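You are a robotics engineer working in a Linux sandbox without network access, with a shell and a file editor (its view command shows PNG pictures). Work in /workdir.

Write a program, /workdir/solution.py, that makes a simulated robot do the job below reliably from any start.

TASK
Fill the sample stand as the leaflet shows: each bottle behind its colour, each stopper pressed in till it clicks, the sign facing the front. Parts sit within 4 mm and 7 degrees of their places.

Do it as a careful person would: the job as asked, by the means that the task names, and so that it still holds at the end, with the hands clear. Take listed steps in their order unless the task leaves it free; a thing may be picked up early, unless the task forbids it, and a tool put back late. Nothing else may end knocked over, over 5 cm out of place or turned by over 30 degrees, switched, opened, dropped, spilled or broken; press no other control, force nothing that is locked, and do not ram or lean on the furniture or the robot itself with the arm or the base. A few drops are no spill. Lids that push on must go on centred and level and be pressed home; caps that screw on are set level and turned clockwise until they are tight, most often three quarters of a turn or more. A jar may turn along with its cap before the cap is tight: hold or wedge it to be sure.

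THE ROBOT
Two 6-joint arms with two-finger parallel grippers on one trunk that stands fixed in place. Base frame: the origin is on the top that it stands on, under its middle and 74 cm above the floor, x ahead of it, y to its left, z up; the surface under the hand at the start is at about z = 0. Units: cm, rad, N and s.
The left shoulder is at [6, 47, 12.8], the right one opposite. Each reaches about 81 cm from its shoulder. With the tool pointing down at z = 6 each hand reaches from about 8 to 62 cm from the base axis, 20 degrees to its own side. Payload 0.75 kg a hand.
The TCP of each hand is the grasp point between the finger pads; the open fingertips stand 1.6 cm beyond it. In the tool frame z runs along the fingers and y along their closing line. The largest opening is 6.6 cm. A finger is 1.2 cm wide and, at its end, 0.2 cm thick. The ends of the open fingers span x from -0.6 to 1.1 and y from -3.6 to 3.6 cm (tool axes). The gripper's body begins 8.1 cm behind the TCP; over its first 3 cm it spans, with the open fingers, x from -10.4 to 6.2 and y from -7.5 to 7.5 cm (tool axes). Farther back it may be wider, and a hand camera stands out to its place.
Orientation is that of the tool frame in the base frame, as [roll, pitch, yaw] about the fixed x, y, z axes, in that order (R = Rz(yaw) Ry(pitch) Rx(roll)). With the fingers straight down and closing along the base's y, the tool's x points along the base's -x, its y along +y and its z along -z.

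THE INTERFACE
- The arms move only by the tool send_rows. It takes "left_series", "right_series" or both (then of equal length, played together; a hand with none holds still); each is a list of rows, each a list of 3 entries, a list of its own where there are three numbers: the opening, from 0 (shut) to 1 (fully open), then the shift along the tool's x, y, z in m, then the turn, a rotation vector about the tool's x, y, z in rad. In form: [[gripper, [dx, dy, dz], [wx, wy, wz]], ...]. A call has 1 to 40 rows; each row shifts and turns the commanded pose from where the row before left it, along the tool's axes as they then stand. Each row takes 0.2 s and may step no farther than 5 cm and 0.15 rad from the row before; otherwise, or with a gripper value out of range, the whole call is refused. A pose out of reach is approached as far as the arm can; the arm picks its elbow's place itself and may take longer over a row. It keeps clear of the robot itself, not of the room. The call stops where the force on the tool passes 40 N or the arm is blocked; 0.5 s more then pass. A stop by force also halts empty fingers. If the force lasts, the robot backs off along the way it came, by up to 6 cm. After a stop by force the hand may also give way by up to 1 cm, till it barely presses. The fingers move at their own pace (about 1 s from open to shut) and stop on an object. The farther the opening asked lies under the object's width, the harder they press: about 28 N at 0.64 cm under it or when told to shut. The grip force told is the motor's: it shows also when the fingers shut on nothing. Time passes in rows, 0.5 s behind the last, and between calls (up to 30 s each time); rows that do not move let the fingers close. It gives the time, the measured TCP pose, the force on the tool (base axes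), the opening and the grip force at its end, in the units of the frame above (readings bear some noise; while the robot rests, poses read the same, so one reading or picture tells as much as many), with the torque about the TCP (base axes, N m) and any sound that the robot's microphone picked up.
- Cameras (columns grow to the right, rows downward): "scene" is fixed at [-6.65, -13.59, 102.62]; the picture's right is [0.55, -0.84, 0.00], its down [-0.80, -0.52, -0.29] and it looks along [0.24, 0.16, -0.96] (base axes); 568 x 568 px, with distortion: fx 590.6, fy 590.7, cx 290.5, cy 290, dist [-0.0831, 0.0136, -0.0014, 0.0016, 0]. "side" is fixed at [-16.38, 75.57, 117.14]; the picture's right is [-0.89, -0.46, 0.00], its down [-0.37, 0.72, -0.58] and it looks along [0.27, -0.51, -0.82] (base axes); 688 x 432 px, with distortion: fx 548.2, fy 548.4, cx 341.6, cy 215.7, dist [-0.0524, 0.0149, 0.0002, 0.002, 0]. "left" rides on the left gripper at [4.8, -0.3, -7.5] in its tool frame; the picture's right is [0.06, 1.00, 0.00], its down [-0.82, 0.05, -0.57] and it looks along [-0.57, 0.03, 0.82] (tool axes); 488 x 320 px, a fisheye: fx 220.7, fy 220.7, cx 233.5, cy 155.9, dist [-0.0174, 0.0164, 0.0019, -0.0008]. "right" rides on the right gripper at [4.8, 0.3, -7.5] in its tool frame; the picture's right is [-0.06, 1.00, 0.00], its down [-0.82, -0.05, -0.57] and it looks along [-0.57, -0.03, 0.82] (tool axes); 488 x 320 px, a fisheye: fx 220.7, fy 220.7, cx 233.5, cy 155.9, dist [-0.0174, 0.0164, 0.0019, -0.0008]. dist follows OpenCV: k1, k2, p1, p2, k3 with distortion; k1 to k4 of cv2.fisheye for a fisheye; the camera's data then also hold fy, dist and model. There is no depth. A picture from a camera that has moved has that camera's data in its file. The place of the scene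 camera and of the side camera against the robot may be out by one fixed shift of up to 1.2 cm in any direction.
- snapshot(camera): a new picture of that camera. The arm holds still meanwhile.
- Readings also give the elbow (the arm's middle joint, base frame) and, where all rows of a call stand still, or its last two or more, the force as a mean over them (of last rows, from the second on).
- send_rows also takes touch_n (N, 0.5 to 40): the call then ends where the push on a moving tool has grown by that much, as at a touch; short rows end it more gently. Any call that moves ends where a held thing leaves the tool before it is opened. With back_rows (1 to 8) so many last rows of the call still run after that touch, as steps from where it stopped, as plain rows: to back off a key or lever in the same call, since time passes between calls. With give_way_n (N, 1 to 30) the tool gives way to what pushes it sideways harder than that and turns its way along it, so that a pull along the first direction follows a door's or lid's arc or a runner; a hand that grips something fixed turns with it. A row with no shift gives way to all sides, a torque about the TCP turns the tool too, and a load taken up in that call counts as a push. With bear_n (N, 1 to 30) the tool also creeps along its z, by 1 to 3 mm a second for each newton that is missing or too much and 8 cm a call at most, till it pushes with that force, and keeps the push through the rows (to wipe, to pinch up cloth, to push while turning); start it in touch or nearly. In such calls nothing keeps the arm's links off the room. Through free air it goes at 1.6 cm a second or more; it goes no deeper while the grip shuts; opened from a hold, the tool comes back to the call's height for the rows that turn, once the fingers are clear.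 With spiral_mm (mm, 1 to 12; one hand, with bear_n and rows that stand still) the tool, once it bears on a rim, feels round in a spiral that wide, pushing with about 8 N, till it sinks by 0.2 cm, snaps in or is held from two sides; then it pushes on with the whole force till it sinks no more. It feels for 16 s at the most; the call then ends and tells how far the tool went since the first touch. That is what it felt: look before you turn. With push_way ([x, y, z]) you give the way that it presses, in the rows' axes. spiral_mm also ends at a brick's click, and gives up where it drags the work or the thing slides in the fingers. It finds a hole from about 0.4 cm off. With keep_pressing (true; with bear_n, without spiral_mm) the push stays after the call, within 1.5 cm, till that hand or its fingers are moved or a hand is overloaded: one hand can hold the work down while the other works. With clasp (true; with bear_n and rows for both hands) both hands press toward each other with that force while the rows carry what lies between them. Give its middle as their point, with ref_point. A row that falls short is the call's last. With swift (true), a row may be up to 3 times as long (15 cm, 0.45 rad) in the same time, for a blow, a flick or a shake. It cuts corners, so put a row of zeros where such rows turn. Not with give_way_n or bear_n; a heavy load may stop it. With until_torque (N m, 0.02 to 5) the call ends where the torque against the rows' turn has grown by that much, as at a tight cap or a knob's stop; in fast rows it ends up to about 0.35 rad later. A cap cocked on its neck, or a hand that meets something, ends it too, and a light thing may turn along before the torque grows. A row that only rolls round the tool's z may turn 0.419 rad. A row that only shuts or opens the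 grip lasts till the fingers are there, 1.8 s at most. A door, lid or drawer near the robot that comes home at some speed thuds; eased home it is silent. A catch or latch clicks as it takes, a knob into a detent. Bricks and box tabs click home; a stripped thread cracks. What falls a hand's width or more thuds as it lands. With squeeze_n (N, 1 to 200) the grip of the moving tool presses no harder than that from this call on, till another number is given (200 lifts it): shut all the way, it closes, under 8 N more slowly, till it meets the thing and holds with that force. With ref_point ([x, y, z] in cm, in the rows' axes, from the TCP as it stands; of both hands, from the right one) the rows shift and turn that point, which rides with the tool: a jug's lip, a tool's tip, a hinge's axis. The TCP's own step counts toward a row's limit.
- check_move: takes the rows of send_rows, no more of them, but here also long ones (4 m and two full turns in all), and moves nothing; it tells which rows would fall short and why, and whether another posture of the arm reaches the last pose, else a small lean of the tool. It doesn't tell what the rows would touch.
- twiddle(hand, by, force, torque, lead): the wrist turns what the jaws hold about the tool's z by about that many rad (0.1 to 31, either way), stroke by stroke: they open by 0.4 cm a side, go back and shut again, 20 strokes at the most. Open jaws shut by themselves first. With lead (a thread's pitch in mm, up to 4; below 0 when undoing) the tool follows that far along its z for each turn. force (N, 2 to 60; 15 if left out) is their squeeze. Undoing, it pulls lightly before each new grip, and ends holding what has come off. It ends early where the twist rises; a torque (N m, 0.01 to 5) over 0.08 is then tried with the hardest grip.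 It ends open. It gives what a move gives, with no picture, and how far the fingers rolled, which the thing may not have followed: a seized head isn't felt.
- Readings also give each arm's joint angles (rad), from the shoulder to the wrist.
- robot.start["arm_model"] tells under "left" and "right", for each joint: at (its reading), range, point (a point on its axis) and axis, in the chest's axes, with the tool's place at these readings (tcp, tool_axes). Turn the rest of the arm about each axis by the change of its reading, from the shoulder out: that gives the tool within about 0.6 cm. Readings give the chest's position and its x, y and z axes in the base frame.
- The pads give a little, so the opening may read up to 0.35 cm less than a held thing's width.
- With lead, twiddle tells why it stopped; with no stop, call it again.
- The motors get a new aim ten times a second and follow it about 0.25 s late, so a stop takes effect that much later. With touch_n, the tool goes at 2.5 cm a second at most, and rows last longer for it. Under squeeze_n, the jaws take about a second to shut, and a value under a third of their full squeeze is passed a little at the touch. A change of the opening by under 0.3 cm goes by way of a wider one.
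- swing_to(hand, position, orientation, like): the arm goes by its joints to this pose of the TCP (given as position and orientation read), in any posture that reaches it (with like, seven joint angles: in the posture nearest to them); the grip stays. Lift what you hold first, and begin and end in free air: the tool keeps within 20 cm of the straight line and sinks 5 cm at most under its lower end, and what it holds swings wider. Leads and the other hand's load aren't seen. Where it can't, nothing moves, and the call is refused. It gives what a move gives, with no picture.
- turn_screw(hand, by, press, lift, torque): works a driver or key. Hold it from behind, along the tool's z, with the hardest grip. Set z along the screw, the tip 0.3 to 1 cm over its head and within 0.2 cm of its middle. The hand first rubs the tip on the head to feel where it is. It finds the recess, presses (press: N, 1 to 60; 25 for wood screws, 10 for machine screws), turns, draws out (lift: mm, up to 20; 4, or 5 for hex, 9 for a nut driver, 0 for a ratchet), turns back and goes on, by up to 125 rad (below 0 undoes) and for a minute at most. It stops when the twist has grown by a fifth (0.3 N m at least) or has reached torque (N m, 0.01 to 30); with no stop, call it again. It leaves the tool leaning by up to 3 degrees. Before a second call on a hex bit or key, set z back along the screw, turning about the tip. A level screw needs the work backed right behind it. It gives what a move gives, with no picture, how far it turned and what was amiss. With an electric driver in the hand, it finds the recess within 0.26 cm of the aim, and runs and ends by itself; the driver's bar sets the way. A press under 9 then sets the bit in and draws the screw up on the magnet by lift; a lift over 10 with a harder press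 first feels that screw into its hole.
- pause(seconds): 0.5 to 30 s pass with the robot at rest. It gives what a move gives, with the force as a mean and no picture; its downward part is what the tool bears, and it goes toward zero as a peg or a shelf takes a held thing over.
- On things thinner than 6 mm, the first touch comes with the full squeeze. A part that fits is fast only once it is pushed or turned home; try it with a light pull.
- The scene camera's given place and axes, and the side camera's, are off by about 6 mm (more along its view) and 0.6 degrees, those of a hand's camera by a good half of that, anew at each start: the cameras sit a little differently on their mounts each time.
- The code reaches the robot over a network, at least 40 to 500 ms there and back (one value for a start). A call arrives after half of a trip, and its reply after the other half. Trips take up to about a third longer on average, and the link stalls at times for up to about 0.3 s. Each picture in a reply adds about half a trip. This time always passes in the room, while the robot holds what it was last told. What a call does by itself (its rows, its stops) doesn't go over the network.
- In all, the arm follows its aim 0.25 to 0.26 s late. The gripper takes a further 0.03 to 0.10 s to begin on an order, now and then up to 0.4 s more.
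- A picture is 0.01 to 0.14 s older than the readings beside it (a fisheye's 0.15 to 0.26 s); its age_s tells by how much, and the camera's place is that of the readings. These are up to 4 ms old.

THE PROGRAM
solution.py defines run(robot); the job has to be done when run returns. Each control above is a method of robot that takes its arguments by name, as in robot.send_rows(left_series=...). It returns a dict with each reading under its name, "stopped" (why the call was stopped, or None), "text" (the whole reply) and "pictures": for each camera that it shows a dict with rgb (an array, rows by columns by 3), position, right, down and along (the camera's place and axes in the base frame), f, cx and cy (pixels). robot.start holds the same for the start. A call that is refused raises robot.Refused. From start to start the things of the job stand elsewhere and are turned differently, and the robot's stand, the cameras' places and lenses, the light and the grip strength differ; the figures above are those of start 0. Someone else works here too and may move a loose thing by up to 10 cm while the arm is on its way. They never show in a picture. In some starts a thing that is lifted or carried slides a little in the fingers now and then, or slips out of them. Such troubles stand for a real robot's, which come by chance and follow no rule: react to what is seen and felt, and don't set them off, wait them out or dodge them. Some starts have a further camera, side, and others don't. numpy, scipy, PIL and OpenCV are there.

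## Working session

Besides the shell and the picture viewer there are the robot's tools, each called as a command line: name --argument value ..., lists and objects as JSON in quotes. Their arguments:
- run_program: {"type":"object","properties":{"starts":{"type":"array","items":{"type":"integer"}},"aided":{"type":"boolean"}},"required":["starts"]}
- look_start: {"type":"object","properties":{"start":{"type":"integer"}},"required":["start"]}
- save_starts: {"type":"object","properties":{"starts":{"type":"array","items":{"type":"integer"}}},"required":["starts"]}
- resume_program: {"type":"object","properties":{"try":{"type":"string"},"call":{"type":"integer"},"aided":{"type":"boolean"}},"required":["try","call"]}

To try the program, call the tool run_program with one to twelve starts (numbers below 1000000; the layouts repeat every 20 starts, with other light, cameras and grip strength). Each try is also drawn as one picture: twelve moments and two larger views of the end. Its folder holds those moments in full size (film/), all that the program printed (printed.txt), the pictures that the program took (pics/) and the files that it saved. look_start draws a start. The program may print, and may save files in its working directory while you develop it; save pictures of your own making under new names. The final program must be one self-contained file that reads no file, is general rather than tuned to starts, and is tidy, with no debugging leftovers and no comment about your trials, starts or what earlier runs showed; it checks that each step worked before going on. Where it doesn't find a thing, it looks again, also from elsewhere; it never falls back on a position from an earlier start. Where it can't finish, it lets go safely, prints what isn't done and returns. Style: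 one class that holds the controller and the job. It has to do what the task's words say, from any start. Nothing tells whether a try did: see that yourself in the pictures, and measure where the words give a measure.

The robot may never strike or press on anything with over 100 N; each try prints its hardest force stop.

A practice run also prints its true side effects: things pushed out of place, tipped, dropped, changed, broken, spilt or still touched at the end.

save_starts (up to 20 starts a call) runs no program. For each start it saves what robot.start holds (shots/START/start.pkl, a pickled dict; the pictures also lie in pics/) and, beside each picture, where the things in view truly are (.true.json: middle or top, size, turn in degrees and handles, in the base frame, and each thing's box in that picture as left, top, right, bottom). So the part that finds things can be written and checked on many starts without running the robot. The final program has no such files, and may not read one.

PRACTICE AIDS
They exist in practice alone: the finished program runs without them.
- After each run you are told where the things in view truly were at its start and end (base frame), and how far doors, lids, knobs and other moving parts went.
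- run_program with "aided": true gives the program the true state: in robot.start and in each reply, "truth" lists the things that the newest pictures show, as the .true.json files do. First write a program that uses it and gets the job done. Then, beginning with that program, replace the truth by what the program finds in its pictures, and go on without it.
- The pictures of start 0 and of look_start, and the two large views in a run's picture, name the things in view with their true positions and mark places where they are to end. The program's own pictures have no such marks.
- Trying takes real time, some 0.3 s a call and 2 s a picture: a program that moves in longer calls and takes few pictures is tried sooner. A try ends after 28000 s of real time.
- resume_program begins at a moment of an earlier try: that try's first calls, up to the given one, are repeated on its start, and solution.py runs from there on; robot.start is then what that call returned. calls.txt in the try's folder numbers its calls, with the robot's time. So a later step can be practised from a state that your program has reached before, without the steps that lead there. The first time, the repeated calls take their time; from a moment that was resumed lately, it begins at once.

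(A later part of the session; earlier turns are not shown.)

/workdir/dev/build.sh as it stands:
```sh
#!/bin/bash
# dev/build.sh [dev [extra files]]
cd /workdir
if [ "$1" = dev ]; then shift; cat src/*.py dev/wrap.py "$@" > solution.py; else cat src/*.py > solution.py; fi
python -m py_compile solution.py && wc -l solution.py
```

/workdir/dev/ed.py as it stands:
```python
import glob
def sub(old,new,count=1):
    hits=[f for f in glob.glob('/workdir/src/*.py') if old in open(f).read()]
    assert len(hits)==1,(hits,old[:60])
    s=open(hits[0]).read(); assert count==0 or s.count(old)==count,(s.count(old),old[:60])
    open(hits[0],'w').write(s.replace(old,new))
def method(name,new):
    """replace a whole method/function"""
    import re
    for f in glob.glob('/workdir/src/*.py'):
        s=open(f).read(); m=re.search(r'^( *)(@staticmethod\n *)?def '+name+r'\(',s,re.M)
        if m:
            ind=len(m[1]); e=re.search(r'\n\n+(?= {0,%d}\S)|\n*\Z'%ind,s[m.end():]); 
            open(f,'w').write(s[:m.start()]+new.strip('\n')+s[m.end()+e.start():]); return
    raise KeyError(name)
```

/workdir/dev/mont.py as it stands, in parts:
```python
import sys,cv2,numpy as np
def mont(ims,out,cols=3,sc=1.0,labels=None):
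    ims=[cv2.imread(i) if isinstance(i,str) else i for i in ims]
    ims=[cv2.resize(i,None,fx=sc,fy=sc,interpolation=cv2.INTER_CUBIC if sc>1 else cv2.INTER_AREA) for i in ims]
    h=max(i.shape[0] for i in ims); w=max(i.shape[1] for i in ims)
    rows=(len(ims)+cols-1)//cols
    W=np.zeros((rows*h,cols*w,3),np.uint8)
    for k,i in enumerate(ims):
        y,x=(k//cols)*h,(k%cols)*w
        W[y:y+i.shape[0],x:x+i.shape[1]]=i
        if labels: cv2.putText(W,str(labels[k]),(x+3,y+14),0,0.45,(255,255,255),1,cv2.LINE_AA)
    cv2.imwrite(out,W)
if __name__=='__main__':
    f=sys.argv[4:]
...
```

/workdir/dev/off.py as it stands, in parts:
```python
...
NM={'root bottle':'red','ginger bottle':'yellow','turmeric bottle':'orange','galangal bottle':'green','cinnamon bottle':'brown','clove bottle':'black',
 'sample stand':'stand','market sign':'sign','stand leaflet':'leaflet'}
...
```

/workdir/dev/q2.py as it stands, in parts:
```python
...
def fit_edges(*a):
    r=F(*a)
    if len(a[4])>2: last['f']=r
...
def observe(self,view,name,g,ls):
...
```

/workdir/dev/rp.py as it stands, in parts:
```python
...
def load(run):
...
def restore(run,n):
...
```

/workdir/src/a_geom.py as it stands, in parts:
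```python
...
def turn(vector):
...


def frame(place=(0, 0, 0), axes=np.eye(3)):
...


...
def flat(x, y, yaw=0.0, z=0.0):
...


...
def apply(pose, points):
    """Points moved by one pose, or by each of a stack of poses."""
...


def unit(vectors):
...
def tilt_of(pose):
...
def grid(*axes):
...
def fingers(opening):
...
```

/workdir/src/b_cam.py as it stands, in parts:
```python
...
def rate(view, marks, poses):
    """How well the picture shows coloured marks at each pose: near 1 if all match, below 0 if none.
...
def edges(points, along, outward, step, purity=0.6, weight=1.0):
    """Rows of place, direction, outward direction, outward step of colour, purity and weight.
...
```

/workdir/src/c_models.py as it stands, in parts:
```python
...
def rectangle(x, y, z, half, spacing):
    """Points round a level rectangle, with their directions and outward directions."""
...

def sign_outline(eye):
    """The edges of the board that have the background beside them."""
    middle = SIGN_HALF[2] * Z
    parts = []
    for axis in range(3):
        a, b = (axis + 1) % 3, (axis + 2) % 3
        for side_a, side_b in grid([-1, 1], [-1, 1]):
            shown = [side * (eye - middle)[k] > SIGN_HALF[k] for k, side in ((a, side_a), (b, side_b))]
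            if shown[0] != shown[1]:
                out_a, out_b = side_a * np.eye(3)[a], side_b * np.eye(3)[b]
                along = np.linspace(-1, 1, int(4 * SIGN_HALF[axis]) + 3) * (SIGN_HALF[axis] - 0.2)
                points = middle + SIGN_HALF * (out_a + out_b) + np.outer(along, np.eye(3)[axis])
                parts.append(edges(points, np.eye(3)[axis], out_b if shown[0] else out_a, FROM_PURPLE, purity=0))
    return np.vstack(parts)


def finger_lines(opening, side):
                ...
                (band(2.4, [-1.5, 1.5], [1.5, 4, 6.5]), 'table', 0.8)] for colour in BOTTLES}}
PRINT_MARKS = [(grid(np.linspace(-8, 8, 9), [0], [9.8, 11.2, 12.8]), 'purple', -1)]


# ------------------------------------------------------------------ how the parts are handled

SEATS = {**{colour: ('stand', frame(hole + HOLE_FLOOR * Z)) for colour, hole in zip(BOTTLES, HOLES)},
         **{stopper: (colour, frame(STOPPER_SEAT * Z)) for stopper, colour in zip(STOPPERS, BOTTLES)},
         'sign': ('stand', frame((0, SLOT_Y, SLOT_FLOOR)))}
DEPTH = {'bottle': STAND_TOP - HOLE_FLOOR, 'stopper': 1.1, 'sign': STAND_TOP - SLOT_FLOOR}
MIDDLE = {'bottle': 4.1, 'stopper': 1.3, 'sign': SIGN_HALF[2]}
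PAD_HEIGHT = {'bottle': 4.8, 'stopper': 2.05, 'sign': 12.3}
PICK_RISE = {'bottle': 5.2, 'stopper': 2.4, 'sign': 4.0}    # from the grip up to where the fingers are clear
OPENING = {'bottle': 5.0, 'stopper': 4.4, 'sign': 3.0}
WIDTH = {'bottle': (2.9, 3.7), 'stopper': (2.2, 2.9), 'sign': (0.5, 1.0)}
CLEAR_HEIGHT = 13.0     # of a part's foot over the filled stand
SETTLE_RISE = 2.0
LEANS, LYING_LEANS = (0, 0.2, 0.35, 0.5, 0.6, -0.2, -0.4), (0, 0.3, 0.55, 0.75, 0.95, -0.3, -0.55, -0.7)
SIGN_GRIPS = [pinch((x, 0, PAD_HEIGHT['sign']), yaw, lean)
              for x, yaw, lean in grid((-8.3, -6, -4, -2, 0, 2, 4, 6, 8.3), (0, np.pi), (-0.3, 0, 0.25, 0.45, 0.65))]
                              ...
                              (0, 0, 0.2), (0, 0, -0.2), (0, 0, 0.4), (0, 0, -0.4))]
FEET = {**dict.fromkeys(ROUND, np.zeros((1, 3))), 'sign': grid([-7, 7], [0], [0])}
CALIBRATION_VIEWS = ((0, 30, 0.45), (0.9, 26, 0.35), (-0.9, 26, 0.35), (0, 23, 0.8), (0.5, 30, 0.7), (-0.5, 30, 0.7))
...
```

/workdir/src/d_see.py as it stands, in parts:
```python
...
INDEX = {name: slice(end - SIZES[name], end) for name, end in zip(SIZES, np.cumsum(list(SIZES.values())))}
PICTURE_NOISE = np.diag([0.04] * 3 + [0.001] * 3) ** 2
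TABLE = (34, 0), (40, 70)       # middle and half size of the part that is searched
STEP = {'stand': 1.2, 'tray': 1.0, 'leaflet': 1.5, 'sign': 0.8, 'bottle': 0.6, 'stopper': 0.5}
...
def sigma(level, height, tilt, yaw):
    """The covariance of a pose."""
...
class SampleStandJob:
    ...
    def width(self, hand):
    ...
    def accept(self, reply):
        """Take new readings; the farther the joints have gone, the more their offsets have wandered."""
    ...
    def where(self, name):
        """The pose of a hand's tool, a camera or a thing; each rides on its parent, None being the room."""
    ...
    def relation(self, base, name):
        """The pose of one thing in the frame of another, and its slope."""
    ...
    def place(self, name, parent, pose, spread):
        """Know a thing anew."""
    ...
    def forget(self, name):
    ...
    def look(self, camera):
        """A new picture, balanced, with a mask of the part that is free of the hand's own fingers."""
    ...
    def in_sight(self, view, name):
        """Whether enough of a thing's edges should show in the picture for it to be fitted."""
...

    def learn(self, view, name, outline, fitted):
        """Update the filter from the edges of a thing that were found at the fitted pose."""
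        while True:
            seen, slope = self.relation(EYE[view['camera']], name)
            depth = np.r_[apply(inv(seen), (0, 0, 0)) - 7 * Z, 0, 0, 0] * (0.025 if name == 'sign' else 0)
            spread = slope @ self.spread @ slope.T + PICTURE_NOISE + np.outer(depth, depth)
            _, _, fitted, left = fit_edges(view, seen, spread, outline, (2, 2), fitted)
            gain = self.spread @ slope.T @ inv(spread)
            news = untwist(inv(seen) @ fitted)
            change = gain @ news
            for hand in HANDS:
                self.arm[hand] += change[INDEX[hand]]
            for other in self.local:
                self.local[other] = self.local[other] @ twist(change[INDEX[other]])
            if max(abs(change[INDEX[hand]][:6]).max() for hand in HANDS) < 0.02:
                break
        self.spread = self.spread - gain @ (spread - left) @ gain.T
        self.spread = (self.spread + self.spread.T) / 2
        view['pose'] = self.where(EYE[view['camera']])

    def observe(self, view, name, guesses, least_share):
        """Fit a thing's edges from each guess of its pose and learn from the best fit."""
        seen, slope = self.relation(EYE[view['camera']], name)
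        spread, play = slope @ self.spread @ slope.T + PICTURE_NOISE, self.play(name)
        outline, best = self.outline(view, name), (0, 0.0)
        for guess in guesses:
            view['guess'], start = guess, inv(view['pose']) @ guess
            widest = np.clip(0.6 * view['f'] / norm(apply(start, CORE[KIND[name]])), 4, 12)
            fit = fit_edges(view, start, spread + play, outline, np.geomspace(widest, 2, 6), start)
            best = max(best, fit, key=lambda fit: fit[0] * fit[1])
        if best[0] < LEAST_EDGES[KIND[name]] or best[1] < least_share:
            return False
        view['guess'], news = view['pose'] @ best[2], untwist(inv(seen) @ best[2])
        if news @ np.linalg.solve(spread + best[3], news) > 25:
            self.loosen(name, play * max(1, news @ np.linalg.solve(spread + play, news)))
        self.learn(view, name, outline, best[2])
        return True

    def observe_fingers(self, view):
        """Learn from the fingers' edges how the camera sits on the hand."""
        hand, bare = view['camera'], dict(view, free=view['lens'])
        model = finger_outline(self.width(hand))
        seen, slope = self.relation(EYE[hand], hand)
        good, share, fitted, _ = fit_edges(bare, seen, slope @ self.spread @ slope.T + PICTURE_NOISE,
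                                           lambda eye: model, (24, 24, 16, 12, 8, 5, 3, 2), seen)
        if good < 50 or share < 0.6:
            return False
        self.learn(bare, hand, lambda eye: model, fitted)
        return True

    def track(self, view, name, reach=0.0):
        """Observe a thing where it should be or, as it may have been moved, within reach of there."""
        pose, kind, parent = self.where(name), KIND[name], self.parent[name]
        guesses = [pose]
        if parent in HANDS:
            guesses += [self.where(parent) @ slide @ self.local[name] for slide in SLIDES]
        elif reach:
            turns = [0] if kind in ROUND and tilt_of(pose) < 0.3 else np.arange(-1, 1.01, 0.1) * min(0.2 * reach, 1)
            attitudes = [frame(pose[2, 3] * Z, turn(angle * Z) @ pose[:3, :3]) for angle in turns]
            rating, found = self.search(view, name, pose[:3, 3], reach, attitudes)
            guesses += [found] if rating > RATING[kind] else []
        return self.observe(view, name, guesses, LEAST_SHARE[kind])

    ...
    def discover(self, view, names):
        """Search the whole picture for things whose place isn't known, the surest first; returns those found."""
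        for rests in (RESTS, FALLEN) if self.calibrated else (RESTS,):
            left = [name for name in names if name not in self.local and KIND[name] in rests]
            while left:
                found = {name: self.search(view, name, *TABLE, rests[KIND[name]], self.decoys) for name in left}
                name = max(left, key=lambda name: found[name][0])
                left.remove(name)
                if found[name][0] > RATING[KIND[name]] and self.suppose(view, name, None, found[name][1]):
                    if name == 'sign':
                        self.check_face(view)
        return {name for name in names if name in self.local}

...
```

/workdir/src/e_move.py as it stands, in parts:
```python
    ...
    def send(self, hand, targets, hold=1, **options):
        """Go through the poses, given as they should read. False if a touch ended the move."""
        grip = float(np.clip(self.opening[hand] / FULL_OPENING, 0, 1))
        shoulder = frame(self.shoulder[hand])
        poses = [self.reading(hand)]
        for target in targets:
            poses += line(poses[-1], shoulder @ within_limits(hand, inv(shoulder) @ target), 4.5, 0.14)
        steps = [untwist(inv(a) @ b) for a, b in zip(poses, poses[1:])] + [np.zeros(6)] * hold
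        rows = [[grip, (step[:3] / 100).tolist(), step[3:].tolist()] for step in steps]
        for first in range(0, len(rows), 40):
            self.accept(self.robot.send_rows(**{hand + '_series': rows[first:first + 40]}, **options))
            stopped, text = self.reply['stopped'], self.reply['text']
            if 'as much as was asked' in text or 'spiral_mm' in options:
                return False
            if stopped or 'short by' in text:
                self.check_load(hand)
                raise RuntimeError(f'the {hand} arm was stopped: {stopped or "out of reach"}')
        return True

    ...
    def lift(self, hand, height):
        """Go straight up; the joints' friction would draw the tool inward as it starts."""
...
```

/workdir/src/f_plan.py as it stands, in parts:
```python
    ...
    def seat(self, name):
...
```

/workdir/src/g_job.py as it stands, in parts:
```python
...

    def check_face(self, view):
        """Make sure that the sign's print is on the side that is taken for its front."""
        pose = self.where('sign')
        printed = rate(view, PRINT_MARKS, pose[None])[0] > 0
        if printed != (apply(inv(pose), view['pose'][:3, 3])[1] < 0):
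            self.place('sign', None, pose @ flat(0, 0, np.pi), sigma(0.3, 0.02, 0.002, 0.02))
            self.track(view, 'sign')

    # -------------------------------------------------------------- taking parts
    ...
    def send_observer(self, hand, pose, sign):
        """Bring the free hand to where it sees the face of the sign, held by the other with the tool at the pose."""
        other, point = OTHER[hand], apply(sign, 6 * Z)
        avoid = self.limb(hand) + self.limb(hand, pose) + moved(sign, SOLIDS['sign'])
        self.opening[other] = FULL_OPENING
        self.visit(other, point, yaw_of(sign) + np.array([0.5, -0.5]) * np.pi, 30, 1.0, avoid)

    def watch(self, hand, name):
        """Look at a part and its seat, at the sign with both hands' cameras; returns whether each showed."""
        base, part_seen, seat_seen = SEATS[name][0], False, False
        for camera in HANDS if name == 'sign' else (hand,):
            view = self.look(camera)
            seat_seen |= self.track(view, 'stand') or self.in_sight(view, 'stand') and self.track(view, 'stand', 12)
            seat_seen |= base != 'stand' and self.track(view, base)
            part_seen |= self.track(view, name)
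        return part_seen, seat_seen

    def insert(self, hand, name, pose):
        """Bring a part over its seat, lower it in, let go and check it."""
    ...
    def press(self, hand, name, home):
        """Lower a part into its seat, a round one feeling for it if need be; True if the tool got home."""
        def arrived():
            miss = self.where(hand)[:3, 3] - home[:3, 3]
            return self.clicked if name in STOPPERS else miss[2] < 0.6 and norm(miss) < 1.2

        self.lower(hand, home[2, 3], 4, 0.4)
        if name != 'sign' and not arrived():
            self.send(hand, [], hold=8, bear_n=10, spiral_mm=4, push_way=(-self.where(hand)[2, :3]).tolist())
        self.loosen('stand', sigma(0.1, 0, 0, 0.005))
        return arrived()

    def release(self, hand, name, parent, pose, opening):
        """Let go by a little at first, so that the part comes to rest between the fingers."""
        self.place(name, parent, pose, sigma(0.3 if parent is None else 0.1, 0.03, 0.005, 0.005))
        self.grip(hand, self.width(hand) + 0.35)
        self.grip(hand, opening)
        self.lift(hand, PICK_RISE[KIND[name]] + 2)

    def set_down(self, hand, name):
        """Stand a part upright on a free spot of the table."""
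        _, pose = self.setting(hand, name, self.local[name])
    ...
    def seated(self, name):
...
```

View /workdir/v/a.png

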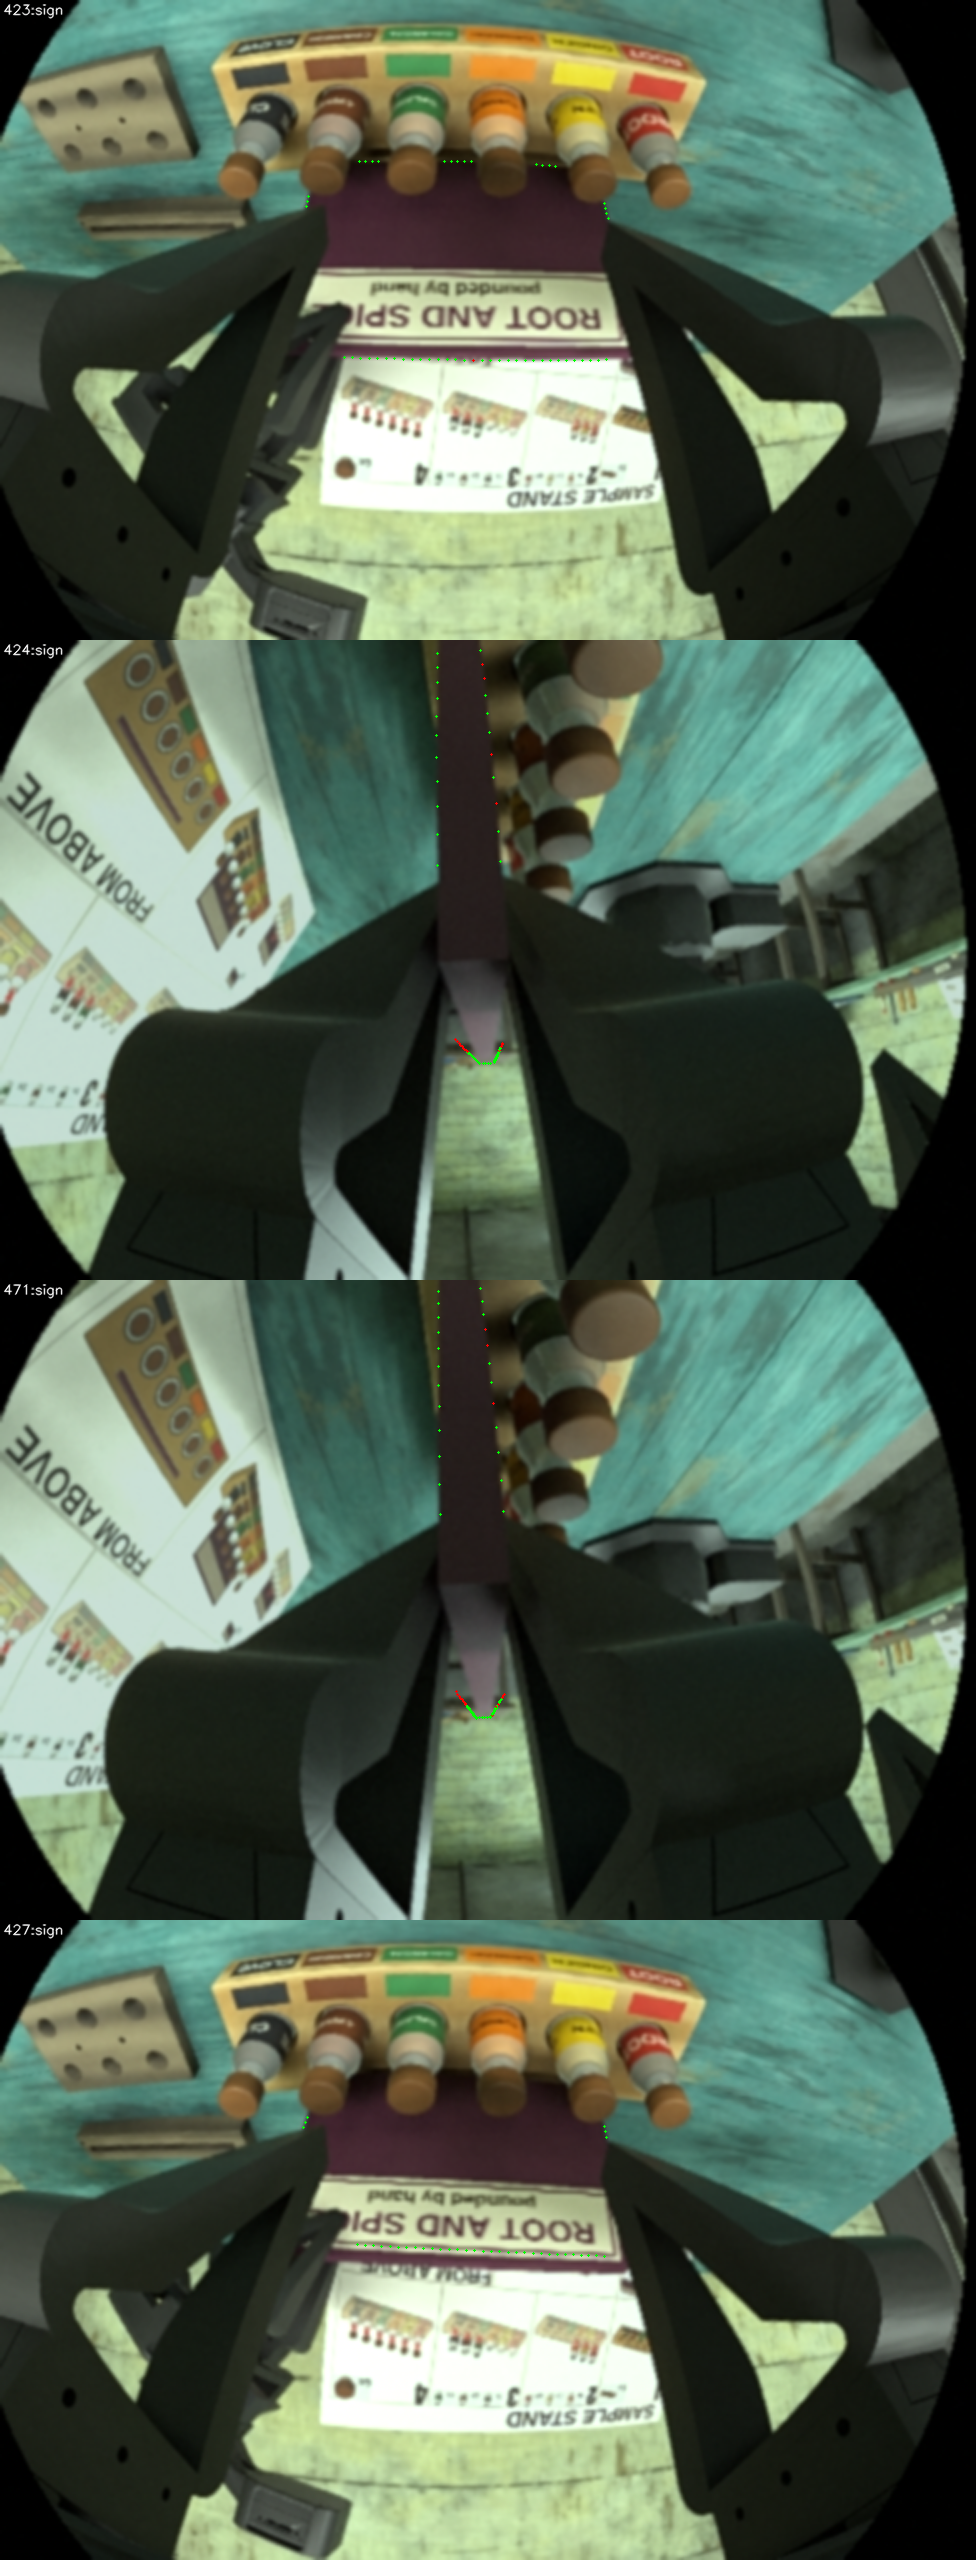

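```bash
cd /workdir && grep -B7 -A4 "short by" runs/017_start43/out.txt runs/017_start49/out.txt | cut -d- -f2- | cut -c1-330 | head -60; echo; grep -B6 -A1 "since the first" runs/017_start51/out.txt | grep -v " ok " | cut -c1-260 | head -80
```

```text
[111]     l green ok 87/0.85 50/0.47 37/0.33 87/0.85 21/0.20 30/0.68 87/0.85 35/0.36 14/0.31 31/0.46 d=0.00   err [1.92 0.42 0.01] tilt 0.0/0
[111]   OVER green est miss [-0.01 0.08 3.52] rel err [0.15 -0.0 0.01]
     [112] stopped in row 6 (left hand): touch
     [113] stopped in row 3 (left hand): touch
[113]   lowered left 2.21 F [-0.2 0.7 -0.7]
     [114] the left tool went since the first touch: [-0.28, 0.48, 0.03]
[114] RELEASE left green stand t=268.4
runs/017_start43/out.txt:     [115] left hand out of reach, approached as far as the arm can: row 1 (row 1: the arm can't take that pose from this posture; short by 0.0 cm and 0.07 rad)
[115] TROUBLE the left arm was stopped: out of reach
[115] RECOVER t=270.6
[118] FETCH green t=275.6
[120]     l green ok 80/0.76 78/0.74 d=0.08   err [2.02 0.24 -0.0] tilt 0.2/0
-
[126]     l orange ok 40/0.83 41/0.85 34/0.68 41/0.87 16/0.29 19/0.42 40/0.83 41/0.85 11/0.22 40/0.39 d=0.00   err [0.99 0.35 0.02] tilt 0.2/1
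[126]   OVER orange est miss [0.07 0.05 3.62] rel err [0.02 0.04 0.03]
     [127] stopped in row 9 (left hand): touch
     [128] stopped in row 2 (left hand): touch
[128]   lowered left 2.10 F [-1.7 5.1 -0.7]
     [129] the left tool went since the first touch: [-0.14, 0.41, -0.02]
[129] RELEASE left orange stand t=340.5
runs/017_start49/out.txt:     [130] left hand out of reach, approached as far as the arm can: row 1 (row 1: the arm can't take that pose from this posture; short by 0.0 cm and 0.07 rad)
[130] TROUBLE the left arm was stopped: out of reach
[130] RECOVER t=342.6
[133] FETCH orange t=347.5
[137]     r orange ok 89/0.86 88/0.86 d=0.05   err [1.06 0.21 -0.0] tilt 0.1/0

[40]   OVER red est miss [-0.06 0.09 3.74] rel err [0.0 -0.05 0.08]
     [41] stopped in row 7 (left hand): touch
     [42] stopped in row 3 (left hand): touch
[42]   lowered left 2.34 F [0.3 -0.4 1.9]
     [43] the left tool went since the first touch: [0.04, -0.01, -2.25] | stopped in row 8 (left hand): it sank and bears again, or is held from two sides
[43] RELEASE left red stand t=113.3
--
[106]   OVER green est miss [0.01 0.08 3.7] rel err [0.08 -0.05 -0.01]
     [107] stopped in row 6 (left hand): touch
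     [108] stopped in row 3 (left hand): touch
[108]   lowered left 2.30 F [-0.4 1.5 -1.0]
     [109] the left tool went since the first touch: [-0.1, 0.23, -2.28] | stopped in row 8 (left hand): it sank and bears again, or is held from two sides
[109] RELEASE left green stand t=254.0
--
[130]   OVER brown est miss [-0.01 0.05 3.64] rel err [0.03 -0.01 0.01]
     [131] stopped in row 7 (left hand): touch
     [132] stopped in row 2 (left hand): touch
[132]   lowered left 2.25 F [0.3 1.0 1.0]
     [133] the left tool went since the first touch: [0.03, 0.03, -2.2] | stopped in row 8 (left hand): it sank and bears again, or is held from two sides
[133] RELEASE left brown stand t=300.6
--
[153]   OVER black est miss [0.02 0.06 3.67] rel err [-0.06 -0.11 0.01]
     [154] stopped in row 6 (left hand): touch
     [155] stopped in row 3 (left hand): touch
[155]   lowered left 2.32 F [-1.0 1.8 -0.9]
     [156] the left tool went since the first touch: [0.05, 0.17, -2.28] | stopped in row 8 (left hand): it sank and bears again, or is held from two sides
[156] RELEASE left black stand t=350.2
--
[177]   settled in 4 [-0.06 -0.03 -0.06]
[178]     r stand FAIL 22/1.00 d=0.00   err [1.3 0.2 -0.01] tilt 0.2/0 dyaw 0.2
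[178]   OVER stopper 1 est miss [0.07 -0.02 2.05] rel err [0.01 0.03 0.05]
[179]   lowered right 0.13 F [3.8 8.5 3.0]
     [180] the right tool went since the first touch: [0.08, 0.13, -0.07] | heard: snap | stopped in row 8 (right hand): it sank and bears again, or is held from two sides
[180] RELEASE right stopper 1 red t=408.2
--
[198]   settled in 3 [0.03 0.04 -0.34]
[199]   OVER stopper 2 est miss [-0.02 -0.06 1.76] rel err [-0.01 -0.05 -0.04]
[200]   lowered right 0.11 F [2.4 5.4 3.7]
     [201] the right tool went since the first touch: [0.1, 0.19, -0.06] | heard: snap | stopped in row 8 (right hand): it sank and bears again, or is held from two sides
[201] RELEASE right stopper 2 yellow t=451.3
--
[225]   settled in 4 [-0.07 -0.08 -0.34]
[226]   OVER stopper 3 est miss [0.1 0.02 1.76] rel err [-0.02 -0.0 -0.04]
[227]   lowered right 0.12 F [0.8 0.7 1.8]
     [228] the right tool went since the first touch: [0.12, 0.23, -0.06] | heard: snap | stopped in row 7 (right hand): it sank and bears again, or is held from two sides
[228] RELEASE right stopper 3 orange t=502.8
--
[247]     r green FAIL 0/0.00 d=0.00   err [1.26 0.14 -0.02] tilt 0.3/0
[247]   OVER stopper 4 est miss [0.05 0.02 2.03] rel err [-0.05 -0.01 0.13]
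     [248] stopped in row 8 (right hand): touch
     [249] stopped in row 4 (right hand): touch
[249]   lowered right 0.53 F [-2.4 -3.1 -0.1]
     [250] the right tool went since the first touch: [0.28, -0.01, -0.47] | heard: snap | stopped in row 8 (right hand): it sank and bears again, or is held from two sides
[250] RELEASE right stopper 4 green t=550.9
--
[276]     r brown FAIL 0/0.00 d=0.00   err [1.24 0.16 -0.03] tilt 0.2/0
[276]   OVER stopper 5 est miss [0.03 0.03 2.3] rel err [0.05 0.03 0.1]
     [277] stopped in row 8 (right hand): touch
     [278] stopped in row 3 (right hand): touch
[278]   lowered right 0.47 F [-0.5 0.5 2.2]
     [279] the right tool went since the first touch: [0.2, -0.28, -0.43] | heard: snap | stopped in row 8 (right hand): it sank and bears again, or is held from two sides
[279] RELEASE right stopper 5 brown t=609.2
--
[298]   settled in 4 [0.12 -0.01 -0.16]
[299]   OVER stopper 6 est miss [-0.08 0.05 1.93] rel err [0.02 -0.0 -0.07]
[300]   lowered right 0.09 F [0.6 1.9 4.6]
     [301] the right tool went since the first touch: [-0.04, 0.08, -0.08] | heard: snap | stopped in row 6 (right hand): it sank and bears again, or is held from two sides
[301] RELEASE right stopper 6 black t=650.9
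```

```bash
cd /workdir && cat > /tmp/e1.py <<'EOF'
exec(open('/workdir/dev/ed.py').read())
# sign label edges
sub('''def sign_outline(eye):
    """The edges of the board that have the background beside them."""
    middle = SIGN_HALF[2] * Z
    parts = []
''','''SIGN_LABEL = edges(*[part @ turn(-np.pi / 2 * X) for part in rectangle(0, 11.71, SIGN_HALF[1], (9.72, 2.41), 0.8)],
                   RGB['purple'] - RGB['paper'])


def sign_outline(eye):
    """The edges of the board that have the background beside them and, from the front, those of its label."""
    middle = SIGN_HALF[2] * Z
    parts = [SIGN_LABEL] if unit(eye - middle)[1] < -0.3 else []
''')
sub('''PRINT_MARKS = [(grid(np.linspace(-8, 8, 9), [0], [9.8, 11.2, 12.8]), 'purple', -1)]
''','''PRINT_MARKS = [(grid(np.linspace(-8, 8, 9), [0], [9.8, 11.2, 12.8]), 'purple', -1)]


def faced(view, pose):
    """The sign's pose, turned round if its print is not on the side that was taken for its front."""
    printed = rate(view, PRINT_MARKS, pose[None])[0] > 0
    return pose if printed == (apply(inv(pose), view['pose'][:3, 3])[1] < 0) else pose @ flat(0, 0, np.pi)


def picture_noise(name, seen):
    """The covariance of one picture's fit; the sign's distance shows poorly, and so does its face if seen edge-on."""
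    spread = np.diag([0.04] * 3 + [0.001] * 3) ** 2
    if name == 'sign':
        sight = np.r_[inv(seen)[:3, 3] - SIGN_HALF[2] * Z, 0, 0, 0]
        spread += np.outer(sight, sight) * 0.025 ** 2
        spread += np.diag([0.6, 0, 0.6, 0, 0.05, 0]) ** 2 * (abs(unit(sight)[1]) < 0.2)
    return spread
''')
sub('''PICTURE_NOISE = np.diag([0.04] * 3 + [0.001] * 3) ** 2
''','')
sub('''            seen, slope = self.relation(EYE[view['camera']], name)
            depth = np.r_[apply(inv(seen), (0, 0, 0)) - 7 * Z, 0, 0, 0] * (0.025 if name == 'sign' else 0)
            spread = slope @ self.spread @ slope.T + PICTURE_NOISE + np.outer(depth, depth)
''','''            seen, slope, spread = self.expect(view, name)
''')
sub('''    def learn(self, view''','''    def expect(self, view, name):
        """The pose at which a thing should show in the camera's frame, its slope and its covariance."""
        seen, slope = self.relation(EYE[view['camera']], name)
        return seen, slope, slope @ self.spread @ slope.T + picture_noise(name, seen)

    def learn(self, view''')
sub('''        seen, slope = self.relation(EYE[view['camera']], name)
        spread, play = slope @ self.spread @ slope.T + PICTURE_NOISE, self.play(name)
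        outline, best = self.outline(view, name), (0, 0.0)
        for guess in guesses:
''','''        seen, _, spread = self.expect(view, name)
        play, outline, fits = self.play(name), self.outline(view, name), []
        for guess in guesses:
''')
sub('''            fit = fit_edges(view, start, spread + play, outline, np.geomspace(widest, 2, 6), start)
            best = max(best, fit, key=lambda fit: fit[0] * fit[1])
''','''            fits.append(fit_edges(view, start, spread + play, outline, np.geomspace(widest, 2, 6), start))
        favour = 1.8 if self.parent[name] in HANDS else 1.0
        best = max(fits, key=lambda fit: fit[0] * fit[1] * (favour if fit is fits[0] else 1))
''')
sub('''        """Fit a thing's edges from each guess of its pose and learn from the best fit."""''',
'''        """Fit a thing's edges from each guess of its pose, the likeliest first, and learn from the best fit."""''')
sub('''        seen, slope = self.relation(EYE[hand], hand)
        good, share, fitted, _ = fit_edges(bare, seen, slope @ self.spread @ slope.T + PICTURE_NOISE,
                                           lambda eye: model, (24, 24, 16, 12, 8, 5, 3, 2), seen)
''','''        seen, _, spread = self.expect(view, hand)
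        good, share, fitted, _ = fit_edges(bare, seen, spread, lambda eye: model, (24, 24, 16, 12, 8, 5, 3, 2), seen)
''')
sub('''        guesses = [pose]
        if parent in HANDS:''','''        guesses = [pose]
        if (name, parent) == ('sign', 'stand'):
            guesses += [self.seat(name) @ frame(axes=turn(lean * X)) for lean in SIGN_LEANS]
        if parent in HANDS:''')
sub('''FEET = {''','''SIGN_LEANS = (-0.07, -0.035, 0, 0.035, 0.07)        # that the slot allows
FEET = {''')
sub('''                if found[name][0] > RATING[KIND[name]] and self.suppose(view, name, None, found[name][1]):
                    if name == 'sign':
                        self.check_face(view)
''','''                rating, pose = found[name]
                if rating > RATING[KIND[name]]:
                    self.suppose(view, name, faced(view, pose) if name == 'sign' else pose)
''')
method('suppose','''
    def suppose(self, view, name, pose):
        """Take a thing to be on the table at the pose if the picture bears that out."""
        self.place(name, None, pose, sigma(1.0, 0.02, 0.002, 0.05))
        if name in OUTLINES and not self.observe(view, name, [pose], SURE_SHARE):
            self.forget(name)
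''')
method('check_face','''
    def check_face(self, view):
        """Make sure that the sign's print is on the side that is taken for its front."""
        pose = self.where('sign')
        if not np.allclose(faced(view, pose), pose):
            self.place('sign', None, faced(view, pose), sigma(0.3, 0.02, 0.002, 0.02))
            self.track(view, 'sign')
''')
sub("""if stopped or 'short by' in text:""","""if stopped or targets and 'short by' in text:""")
method('grip','''
    def grip(self, hand, opening, hold=2):
        self.opening[hand] = opening
        self.send(hand, [], hold)
''')
sub("""np.array([0.5, -0.5]) * np.pi, 30, 1.0, avoid)""","""np.array([0.5, -0.5]) * np.pi, 35, 1.0, avoid)""")
method('watch','''
    def watch(self, hand, name):
        """Look at a part and its seat, at the sign also from the other hand; returns whether each showed."""
        base, seat_seen = SEATS[name][0], False
        for camera in (OTHER[hand], hand) if name == 'sign' else (hand,):
            view = self.look(camera)
            seat_seen |= self.track(view, 'stand') or self.in_sight(view, 'stand') and self.track(view, 'stand', 12)
            seat_seen |= base != 'stand' and self.track(view, base)
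            part_seen = self.track(view, name)
        return part_seen, seat_seen
''')
sub('''        if name != 'sign' and not arrived():
            self.send(hand, [], hold=8, bear_n=10, spiral_mm=4, push_way=(-self.where(hand)[2, :3]).tolist())
''','''        for options in ({'bear_n': 8}, {'bear_n': 10, 'spiral_mm': 4}):
            if name != 'sign' and not arrived():
                self.send(hand, [], hold=8, push_way=(-self.where(hand)[2, :3]).tolist(), **options)
''')
sub("""or 'spiral_mm' in options:""","""or 'bear_n' in options:""")
method('release','''
    def release(self, hand, name, parent, pose, opening):
        """Let go little by little, so that the part comes to rest between the fingers."""
        self.place(name, parent, pose, sigma(0.1 if parent else 0.3, 0.03, 0.03 if name == 'sign' else 0.005, 0.005))
        for gap in self.width(hand) + np.array([0.35, 0.7]):
            self.grip(hand, gap, hold=10 if name == 'sign' else 2)
        self.grip(hand, opening)
        self.lift(hand, PICK_RISE[KIND[name]] + 2)
''')
EOF
python /tmp/e1.py && grep -n "PICTURE_NOISE" -r src dev/*.py | head; dev/build.sh dev && cat dev/off.py && python dev/rp.py 017_start47 2 0 423:sign 424:sign 427:sign 398:sign 2>&1 | tail -5
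```

```text
dev/base.py:35:                        j.state=j.state+j.spread@S.T@inv(S@j.spread@S.T+PICTURE_NOISE)@untwist(inv(rel(j.state))@f['seen'])
dev/e4.py:32:                    j.state=j.state+j.spread@S.T@inv(S@j.spread@S.T+PICTURE_NOISE)@untwist(inv(rel(j.state))@f['seen'])
dev/q12.py:20:        v['guess']=j.where(n); seen,slope=j.relation(EYE[v['camera']],n); sp=slope@j.spread@slope.T+PICTURE_NOISE+j.play(n)
1723 solution.py
# offline harness: a job object fed from stored pictures
import pickle,json,time,sys,glob,numpy as np
sys.path.insert(0,'/workdir/dev')
for f in sorted(glob.glob('/workdir/src/*.py')): pass
SRC=''.join(open(f).read() for f in sorted(glob.glob('/workdir/src/*.py')))
exec(compile(SRC,'SRC','exec'))
np.set_printoptions(precision=2,suppress=True,linewidth=170)
NM={'root bottle':'red','ginger bottle':'yellow','turmeric bottle':'orange','galangal bottle':'green','cinnamon bottle':'brown','clove bottle':'black',
 'sample stand':'stand','market sign':'sign','stand leaflet':'leaflet'}
def alltruth(s):
    T={};C={}
    for f in glob.glob(f'/workdir/shots/{s%20}/pics/*.true.json'):
        for t in json.load(open(f))['things']:
            if 'cork' in t['name']: C[tuple(t['centre'])]=t
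            else: T[NM[t['name']]]=t
    return T,sorted(C)
class Fake:
    class Refused(Exception): pass
    def __init__(s,start,pics=None): s.start=start; s.pics=pics or start['pictures']
    def snapshot(s,camera): return {'pictures':{camera:s.pics[camera]}}
def fromshot(s): return SampleStandJob(Fake(pickle.load(open(f'/workdir/shots/{s}/start.pkl','rb'))))
423 sign True
424 sign True
427 sign True
398 sign True
```

View /workdir/v/a.png

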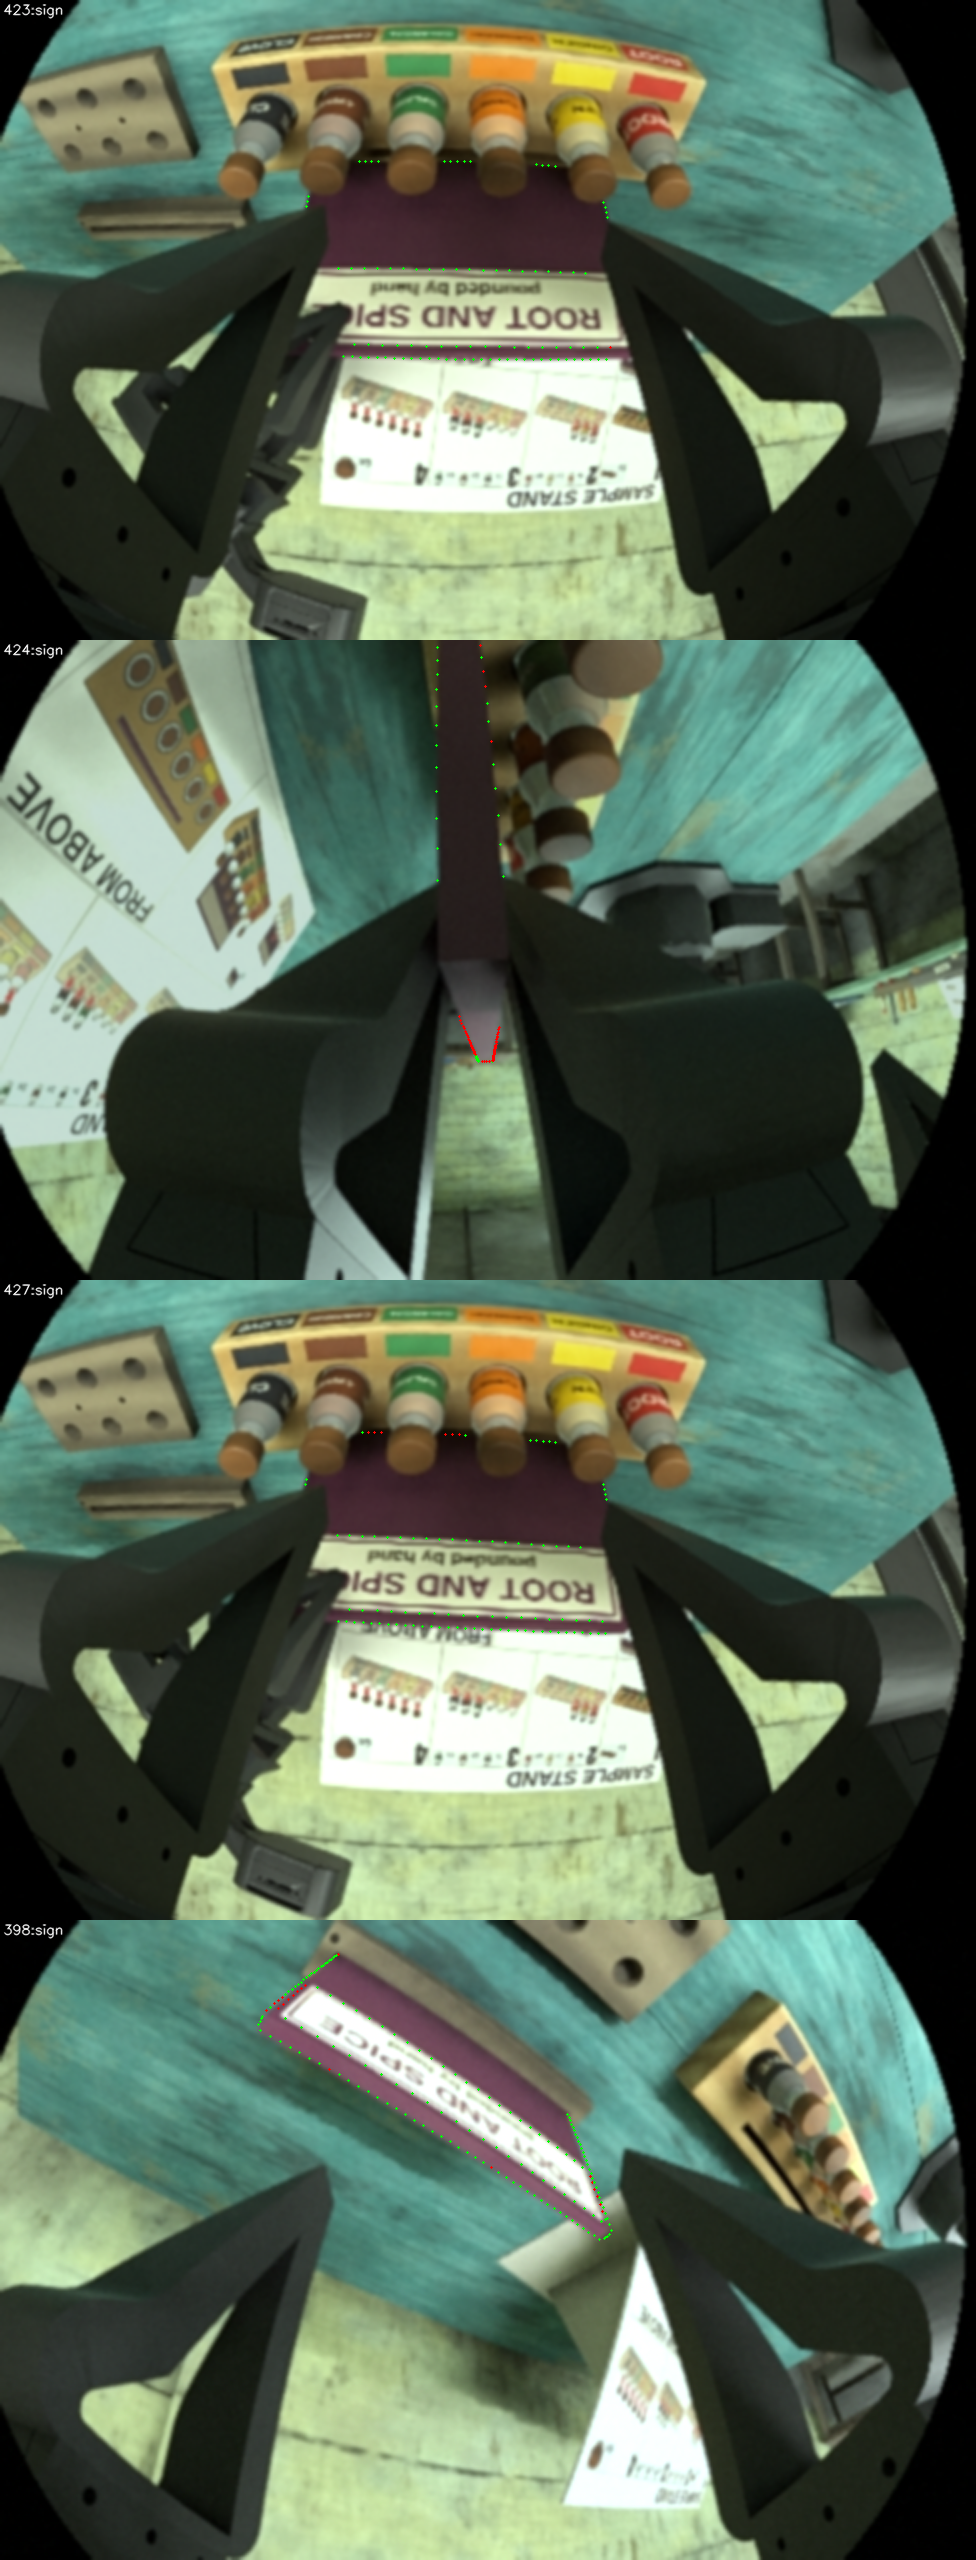

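```bash
cd /workdir && cat > dev/q20.py <<'EOF'
# replay of the sign's last delivery with the present code
exec(open('/workdir/dev/rp.py').read().split("if __name__")[0])
import re
MID={'sign':7.25,'stand':2.0}
def err(j,n,truth):
    t=[t for t in truth if NM.get(t['name'])==n]
    return (apply(j.where(n),MID[n]*Z)-t[0]['centre'],t[0]) if t else (None,None)
for run in sys.argv[1:]:
    log,states=load(run); txt=open(glob.glob(f'/workdir/runs/{run}*/out.txt')[0]).read()
    rel=int(re.findall(r'\[(\d+)\] RELEASE \w+ sign stand',txt)[0]); hand=re.findall(r'RELEASE (\w+) sign stand',txt)[0]
    d=[int(x) for x in re.findall(r'\[(\d+)\] DELIVER \w+ sign',txt) if int(x)<rel]
    ho=[int(x) for x in re.findall(r'\[(\d+)\] HAND_OVER',txt) if int(x)<rel]
    d=min(x for x in d if not ho or x>max(ho))
    n=min(k for k in states if k>d); j,_=restore(run,n); out=[]; ts=None; tg=None; after=0; es=None
    while n<len(log):
        kind,k,r=log[n]
        if kind=='snapshot':
            j.robot.pics=r['pictures']; v=j.look(k['camera']); j.track(v,'stand'); ok=j.track(v,'sign')
            e,t=err(j,'stand',r['truth']); es=e if e is not None else es
            e,t=err(j,'sign',r['truth'])
            if e is not None and es is not None:
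                R=j.where('stand')[:3,:3]; out.append((n,k['camera']==hand,ok,(e-es)@R,np.degrees(tilt_of(j.where('sign'))),t['tilt']))
            if n>rel:
                after+=1
                if after==2: break
        else: j.accept(r)
        if n==rel: j.place('sign','stand',SEATS['sign'][1],sigma(.1,.03,.03,.005))
        n+=1
    E=np.array([o[3] for o in out if o[0]<rel][2:])
    print(run,len(E),'ok',sum(o[2] for o in out if o[0]<rel and o[1]),sum(o[2] for o in out if o[0]<rel and not o[1]),'max',abs(E).max(0),'mean',E.mean(0),'| after',[(int(o[1]),int(o[2])) for o in out if o[0]>rel],'tilt %.1f/%s'%out[-1][4:],j.seated('sign'),flush=True)
EOF
R="017_start43 017_start47 017_start49 017_start50 017_start51 017_start52 017_start53 017_start54 017_start55 017_start56 017_start57 017_start58"
python dev/q20.py $R
python - <<'EOF'
exec(open('/workdir/dev/ed.py').read())
sub('''out_b if shown[0] else out_a, FROM_PURPLE, purity=0))
    return np.vstack(parts)
''','''out_b if shown[0] else out_a, FROM_PURPLE, purity=0))
    model = np.vstack(parts)
    return model[abs(np.sum(unit(eye - model[:, :3]) * model[:, 3:6], 1)) < 0.93]
''')
EOF
echo; python dev/q20.py $R
```

```text
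017_start43 2 ok 2 2 max [0.06 0.18 0.07] mean [-0.06  0.13 -0.06] | after [(0, 1), (1, 1)] tilt 0.6/0 True
017_start47 2 ok 2 2 max [0.09 0.02 0.03] mean [-0.06  0.01 -0.02] | after [(1, 1), (0, 1)] tilt 0.2/0 True
017_start49 4 ok 3 3 max [0.02 0.1  0.03] mean [-0.01  0.07  0.01] | after [(0, 1), (1, 1)] tilt 4.0/4 False
017_start50 6 ok 2 4 max [0.07 0.06 0.05] mean [-0.   -0.04 -0.01] | after [(1, 1), (0, 1)] tilt 0.5/0 True
017_start51 4 ok 3 3 max [0.03 0.06 0.03] mean [0.02 0.05 0.02] | after [(0, 1), (1, 1)] tilt 0.2/0 True
017_start52 6 ok 4 4 max [0.12 0.19 0.18] mean [ 0.03  0.16 -0.14] | after [(1, 1), (0, 1)] tilt 0.2/0 True
017_start53 2 ok 2 2 max [0.02 0.06 0.01] mean [ 0.01  0.04 -0.01] | after [(0, 1), (1, 1)] tilt 0.3/0 True
017_start54 4 ok 3 3 max [0.06 0.04 0.16] mean [-0.05  0.02  0.08] | after [(0, 1), (1, 1)] tilt 3.6/4 False
017_start55 4 ok 3 3 max [0.03 0.17 0.08] mean [-0.03  0.12 -0.03] | after [(0, 1), (1, 1)] tilt 3.0/3 False
017_start56 4 ok 3 3 max [0.08 0.06 0.04] mean [-0.01 -0.04 -0.01] | after [(0, 1), (1, 1)] tilt 0.3/0 True
017_start57 2 ok 2 2 max [0.   0.11 0.04] mean [ 0.    0.08 -0.02] | after [(0, 1), (1, 1)] tilt 0.4/0 True
017_start58 4 ok 2 3 max [0.05 0.05 0.07] mean [0.01 0.04 0.04] | after [(0, 1), (1, 1)] tilt 4.2/4 False

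017_start43 2 ok 2 2 max [0.06 0.18 0.07] mean [-0.06  0.13 -0.06] | after [(0, 1), (1, 1)] tilt 0.6/0 True
017_start47 2 ok 2 2 max [0.09 0.01 0.03] mean [-0.06  0.01 -0.02] | after [(1, 1), (0, 1)] tilt 0.2/0 True
017_start49 4 ok 3 3 max [0.02 0.1  0.03] mean [-0.01  0.07  0.01] | after [(0, 1), (1, 1)] tilt 4.0/4 False
017_start50 6 ok 2 4 max [0.07 0.06 0.05] mean [-0.   -0.04 -0.01] | after [(1, 1), (0, 1)] tilt 0.5/0 True
017_start51 4 ok 0 3 max [0.05 0.05 0.04] mean [0.03 0.03 0.03] | after [(0, 1), (1, 1)] tilt 0.2/0 True
017_start52 6 ok 0 4 max [0.13 0.18 0.17] mean [ 0.04  0.15 -0.14] | after [(1, 1), (0, 1)] tilt 0.3/0 True
017_start53 2 ok 2 2 max [0.02 0.06 0.01] mean [ 0.02  0.04 -0.01] | after [(0, 1), (1, 1)] tilt 0.3/0 True
017_start54 4 ok 2 3 max [0.06 0.02 0.16] mean [-0.04  0.01  0.09] | after [(0, 1), (1, 1)] tilt 3.6/4 False
017_start55 4 ok 3 3 max [0.03 0.15 0.06] mean [-0.03  0.1  -0.02] | after [(0, 1), (1, 1)] tilt 3.0/3 False
017_start56 4 ok 3 3 max [0.08 0.03 0.04] mean [ 0.01 -0.01 -0.02] | after [(0, 1), (1, 1)] tilt 0.3/0 True
017_start57 2 ok 2 2 max [0.   0.11 0.03] mean [ 0.    0.08 -0.02] | after [(0, 1), (1, 1)] tilt 0.4/0 True
017_start58 4 ok 2 3 max [0.05 0.05 0.07] mean [0.01 0.04 0.04] | after [(0, 1), (1, 1)] tilt 4.2/4 False
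```

```bash
cd /workdir && (python dev/mock.py 5 & python dev/mock.py 3 drop=0.02 seed=1; wait) && dev/build.sh dev && cp solution.py /tmp/good_019.py
```

```text
3 the stand is filled
   troubles 2 t 590 cpu 47 {} [('stopper 3', array([ 55., -19.])), ('stopper 6', array([30., 19.]))]
5 the stand is filled
   troubles 0 t 559 cpu 64 {} []
1724 solution.py
```

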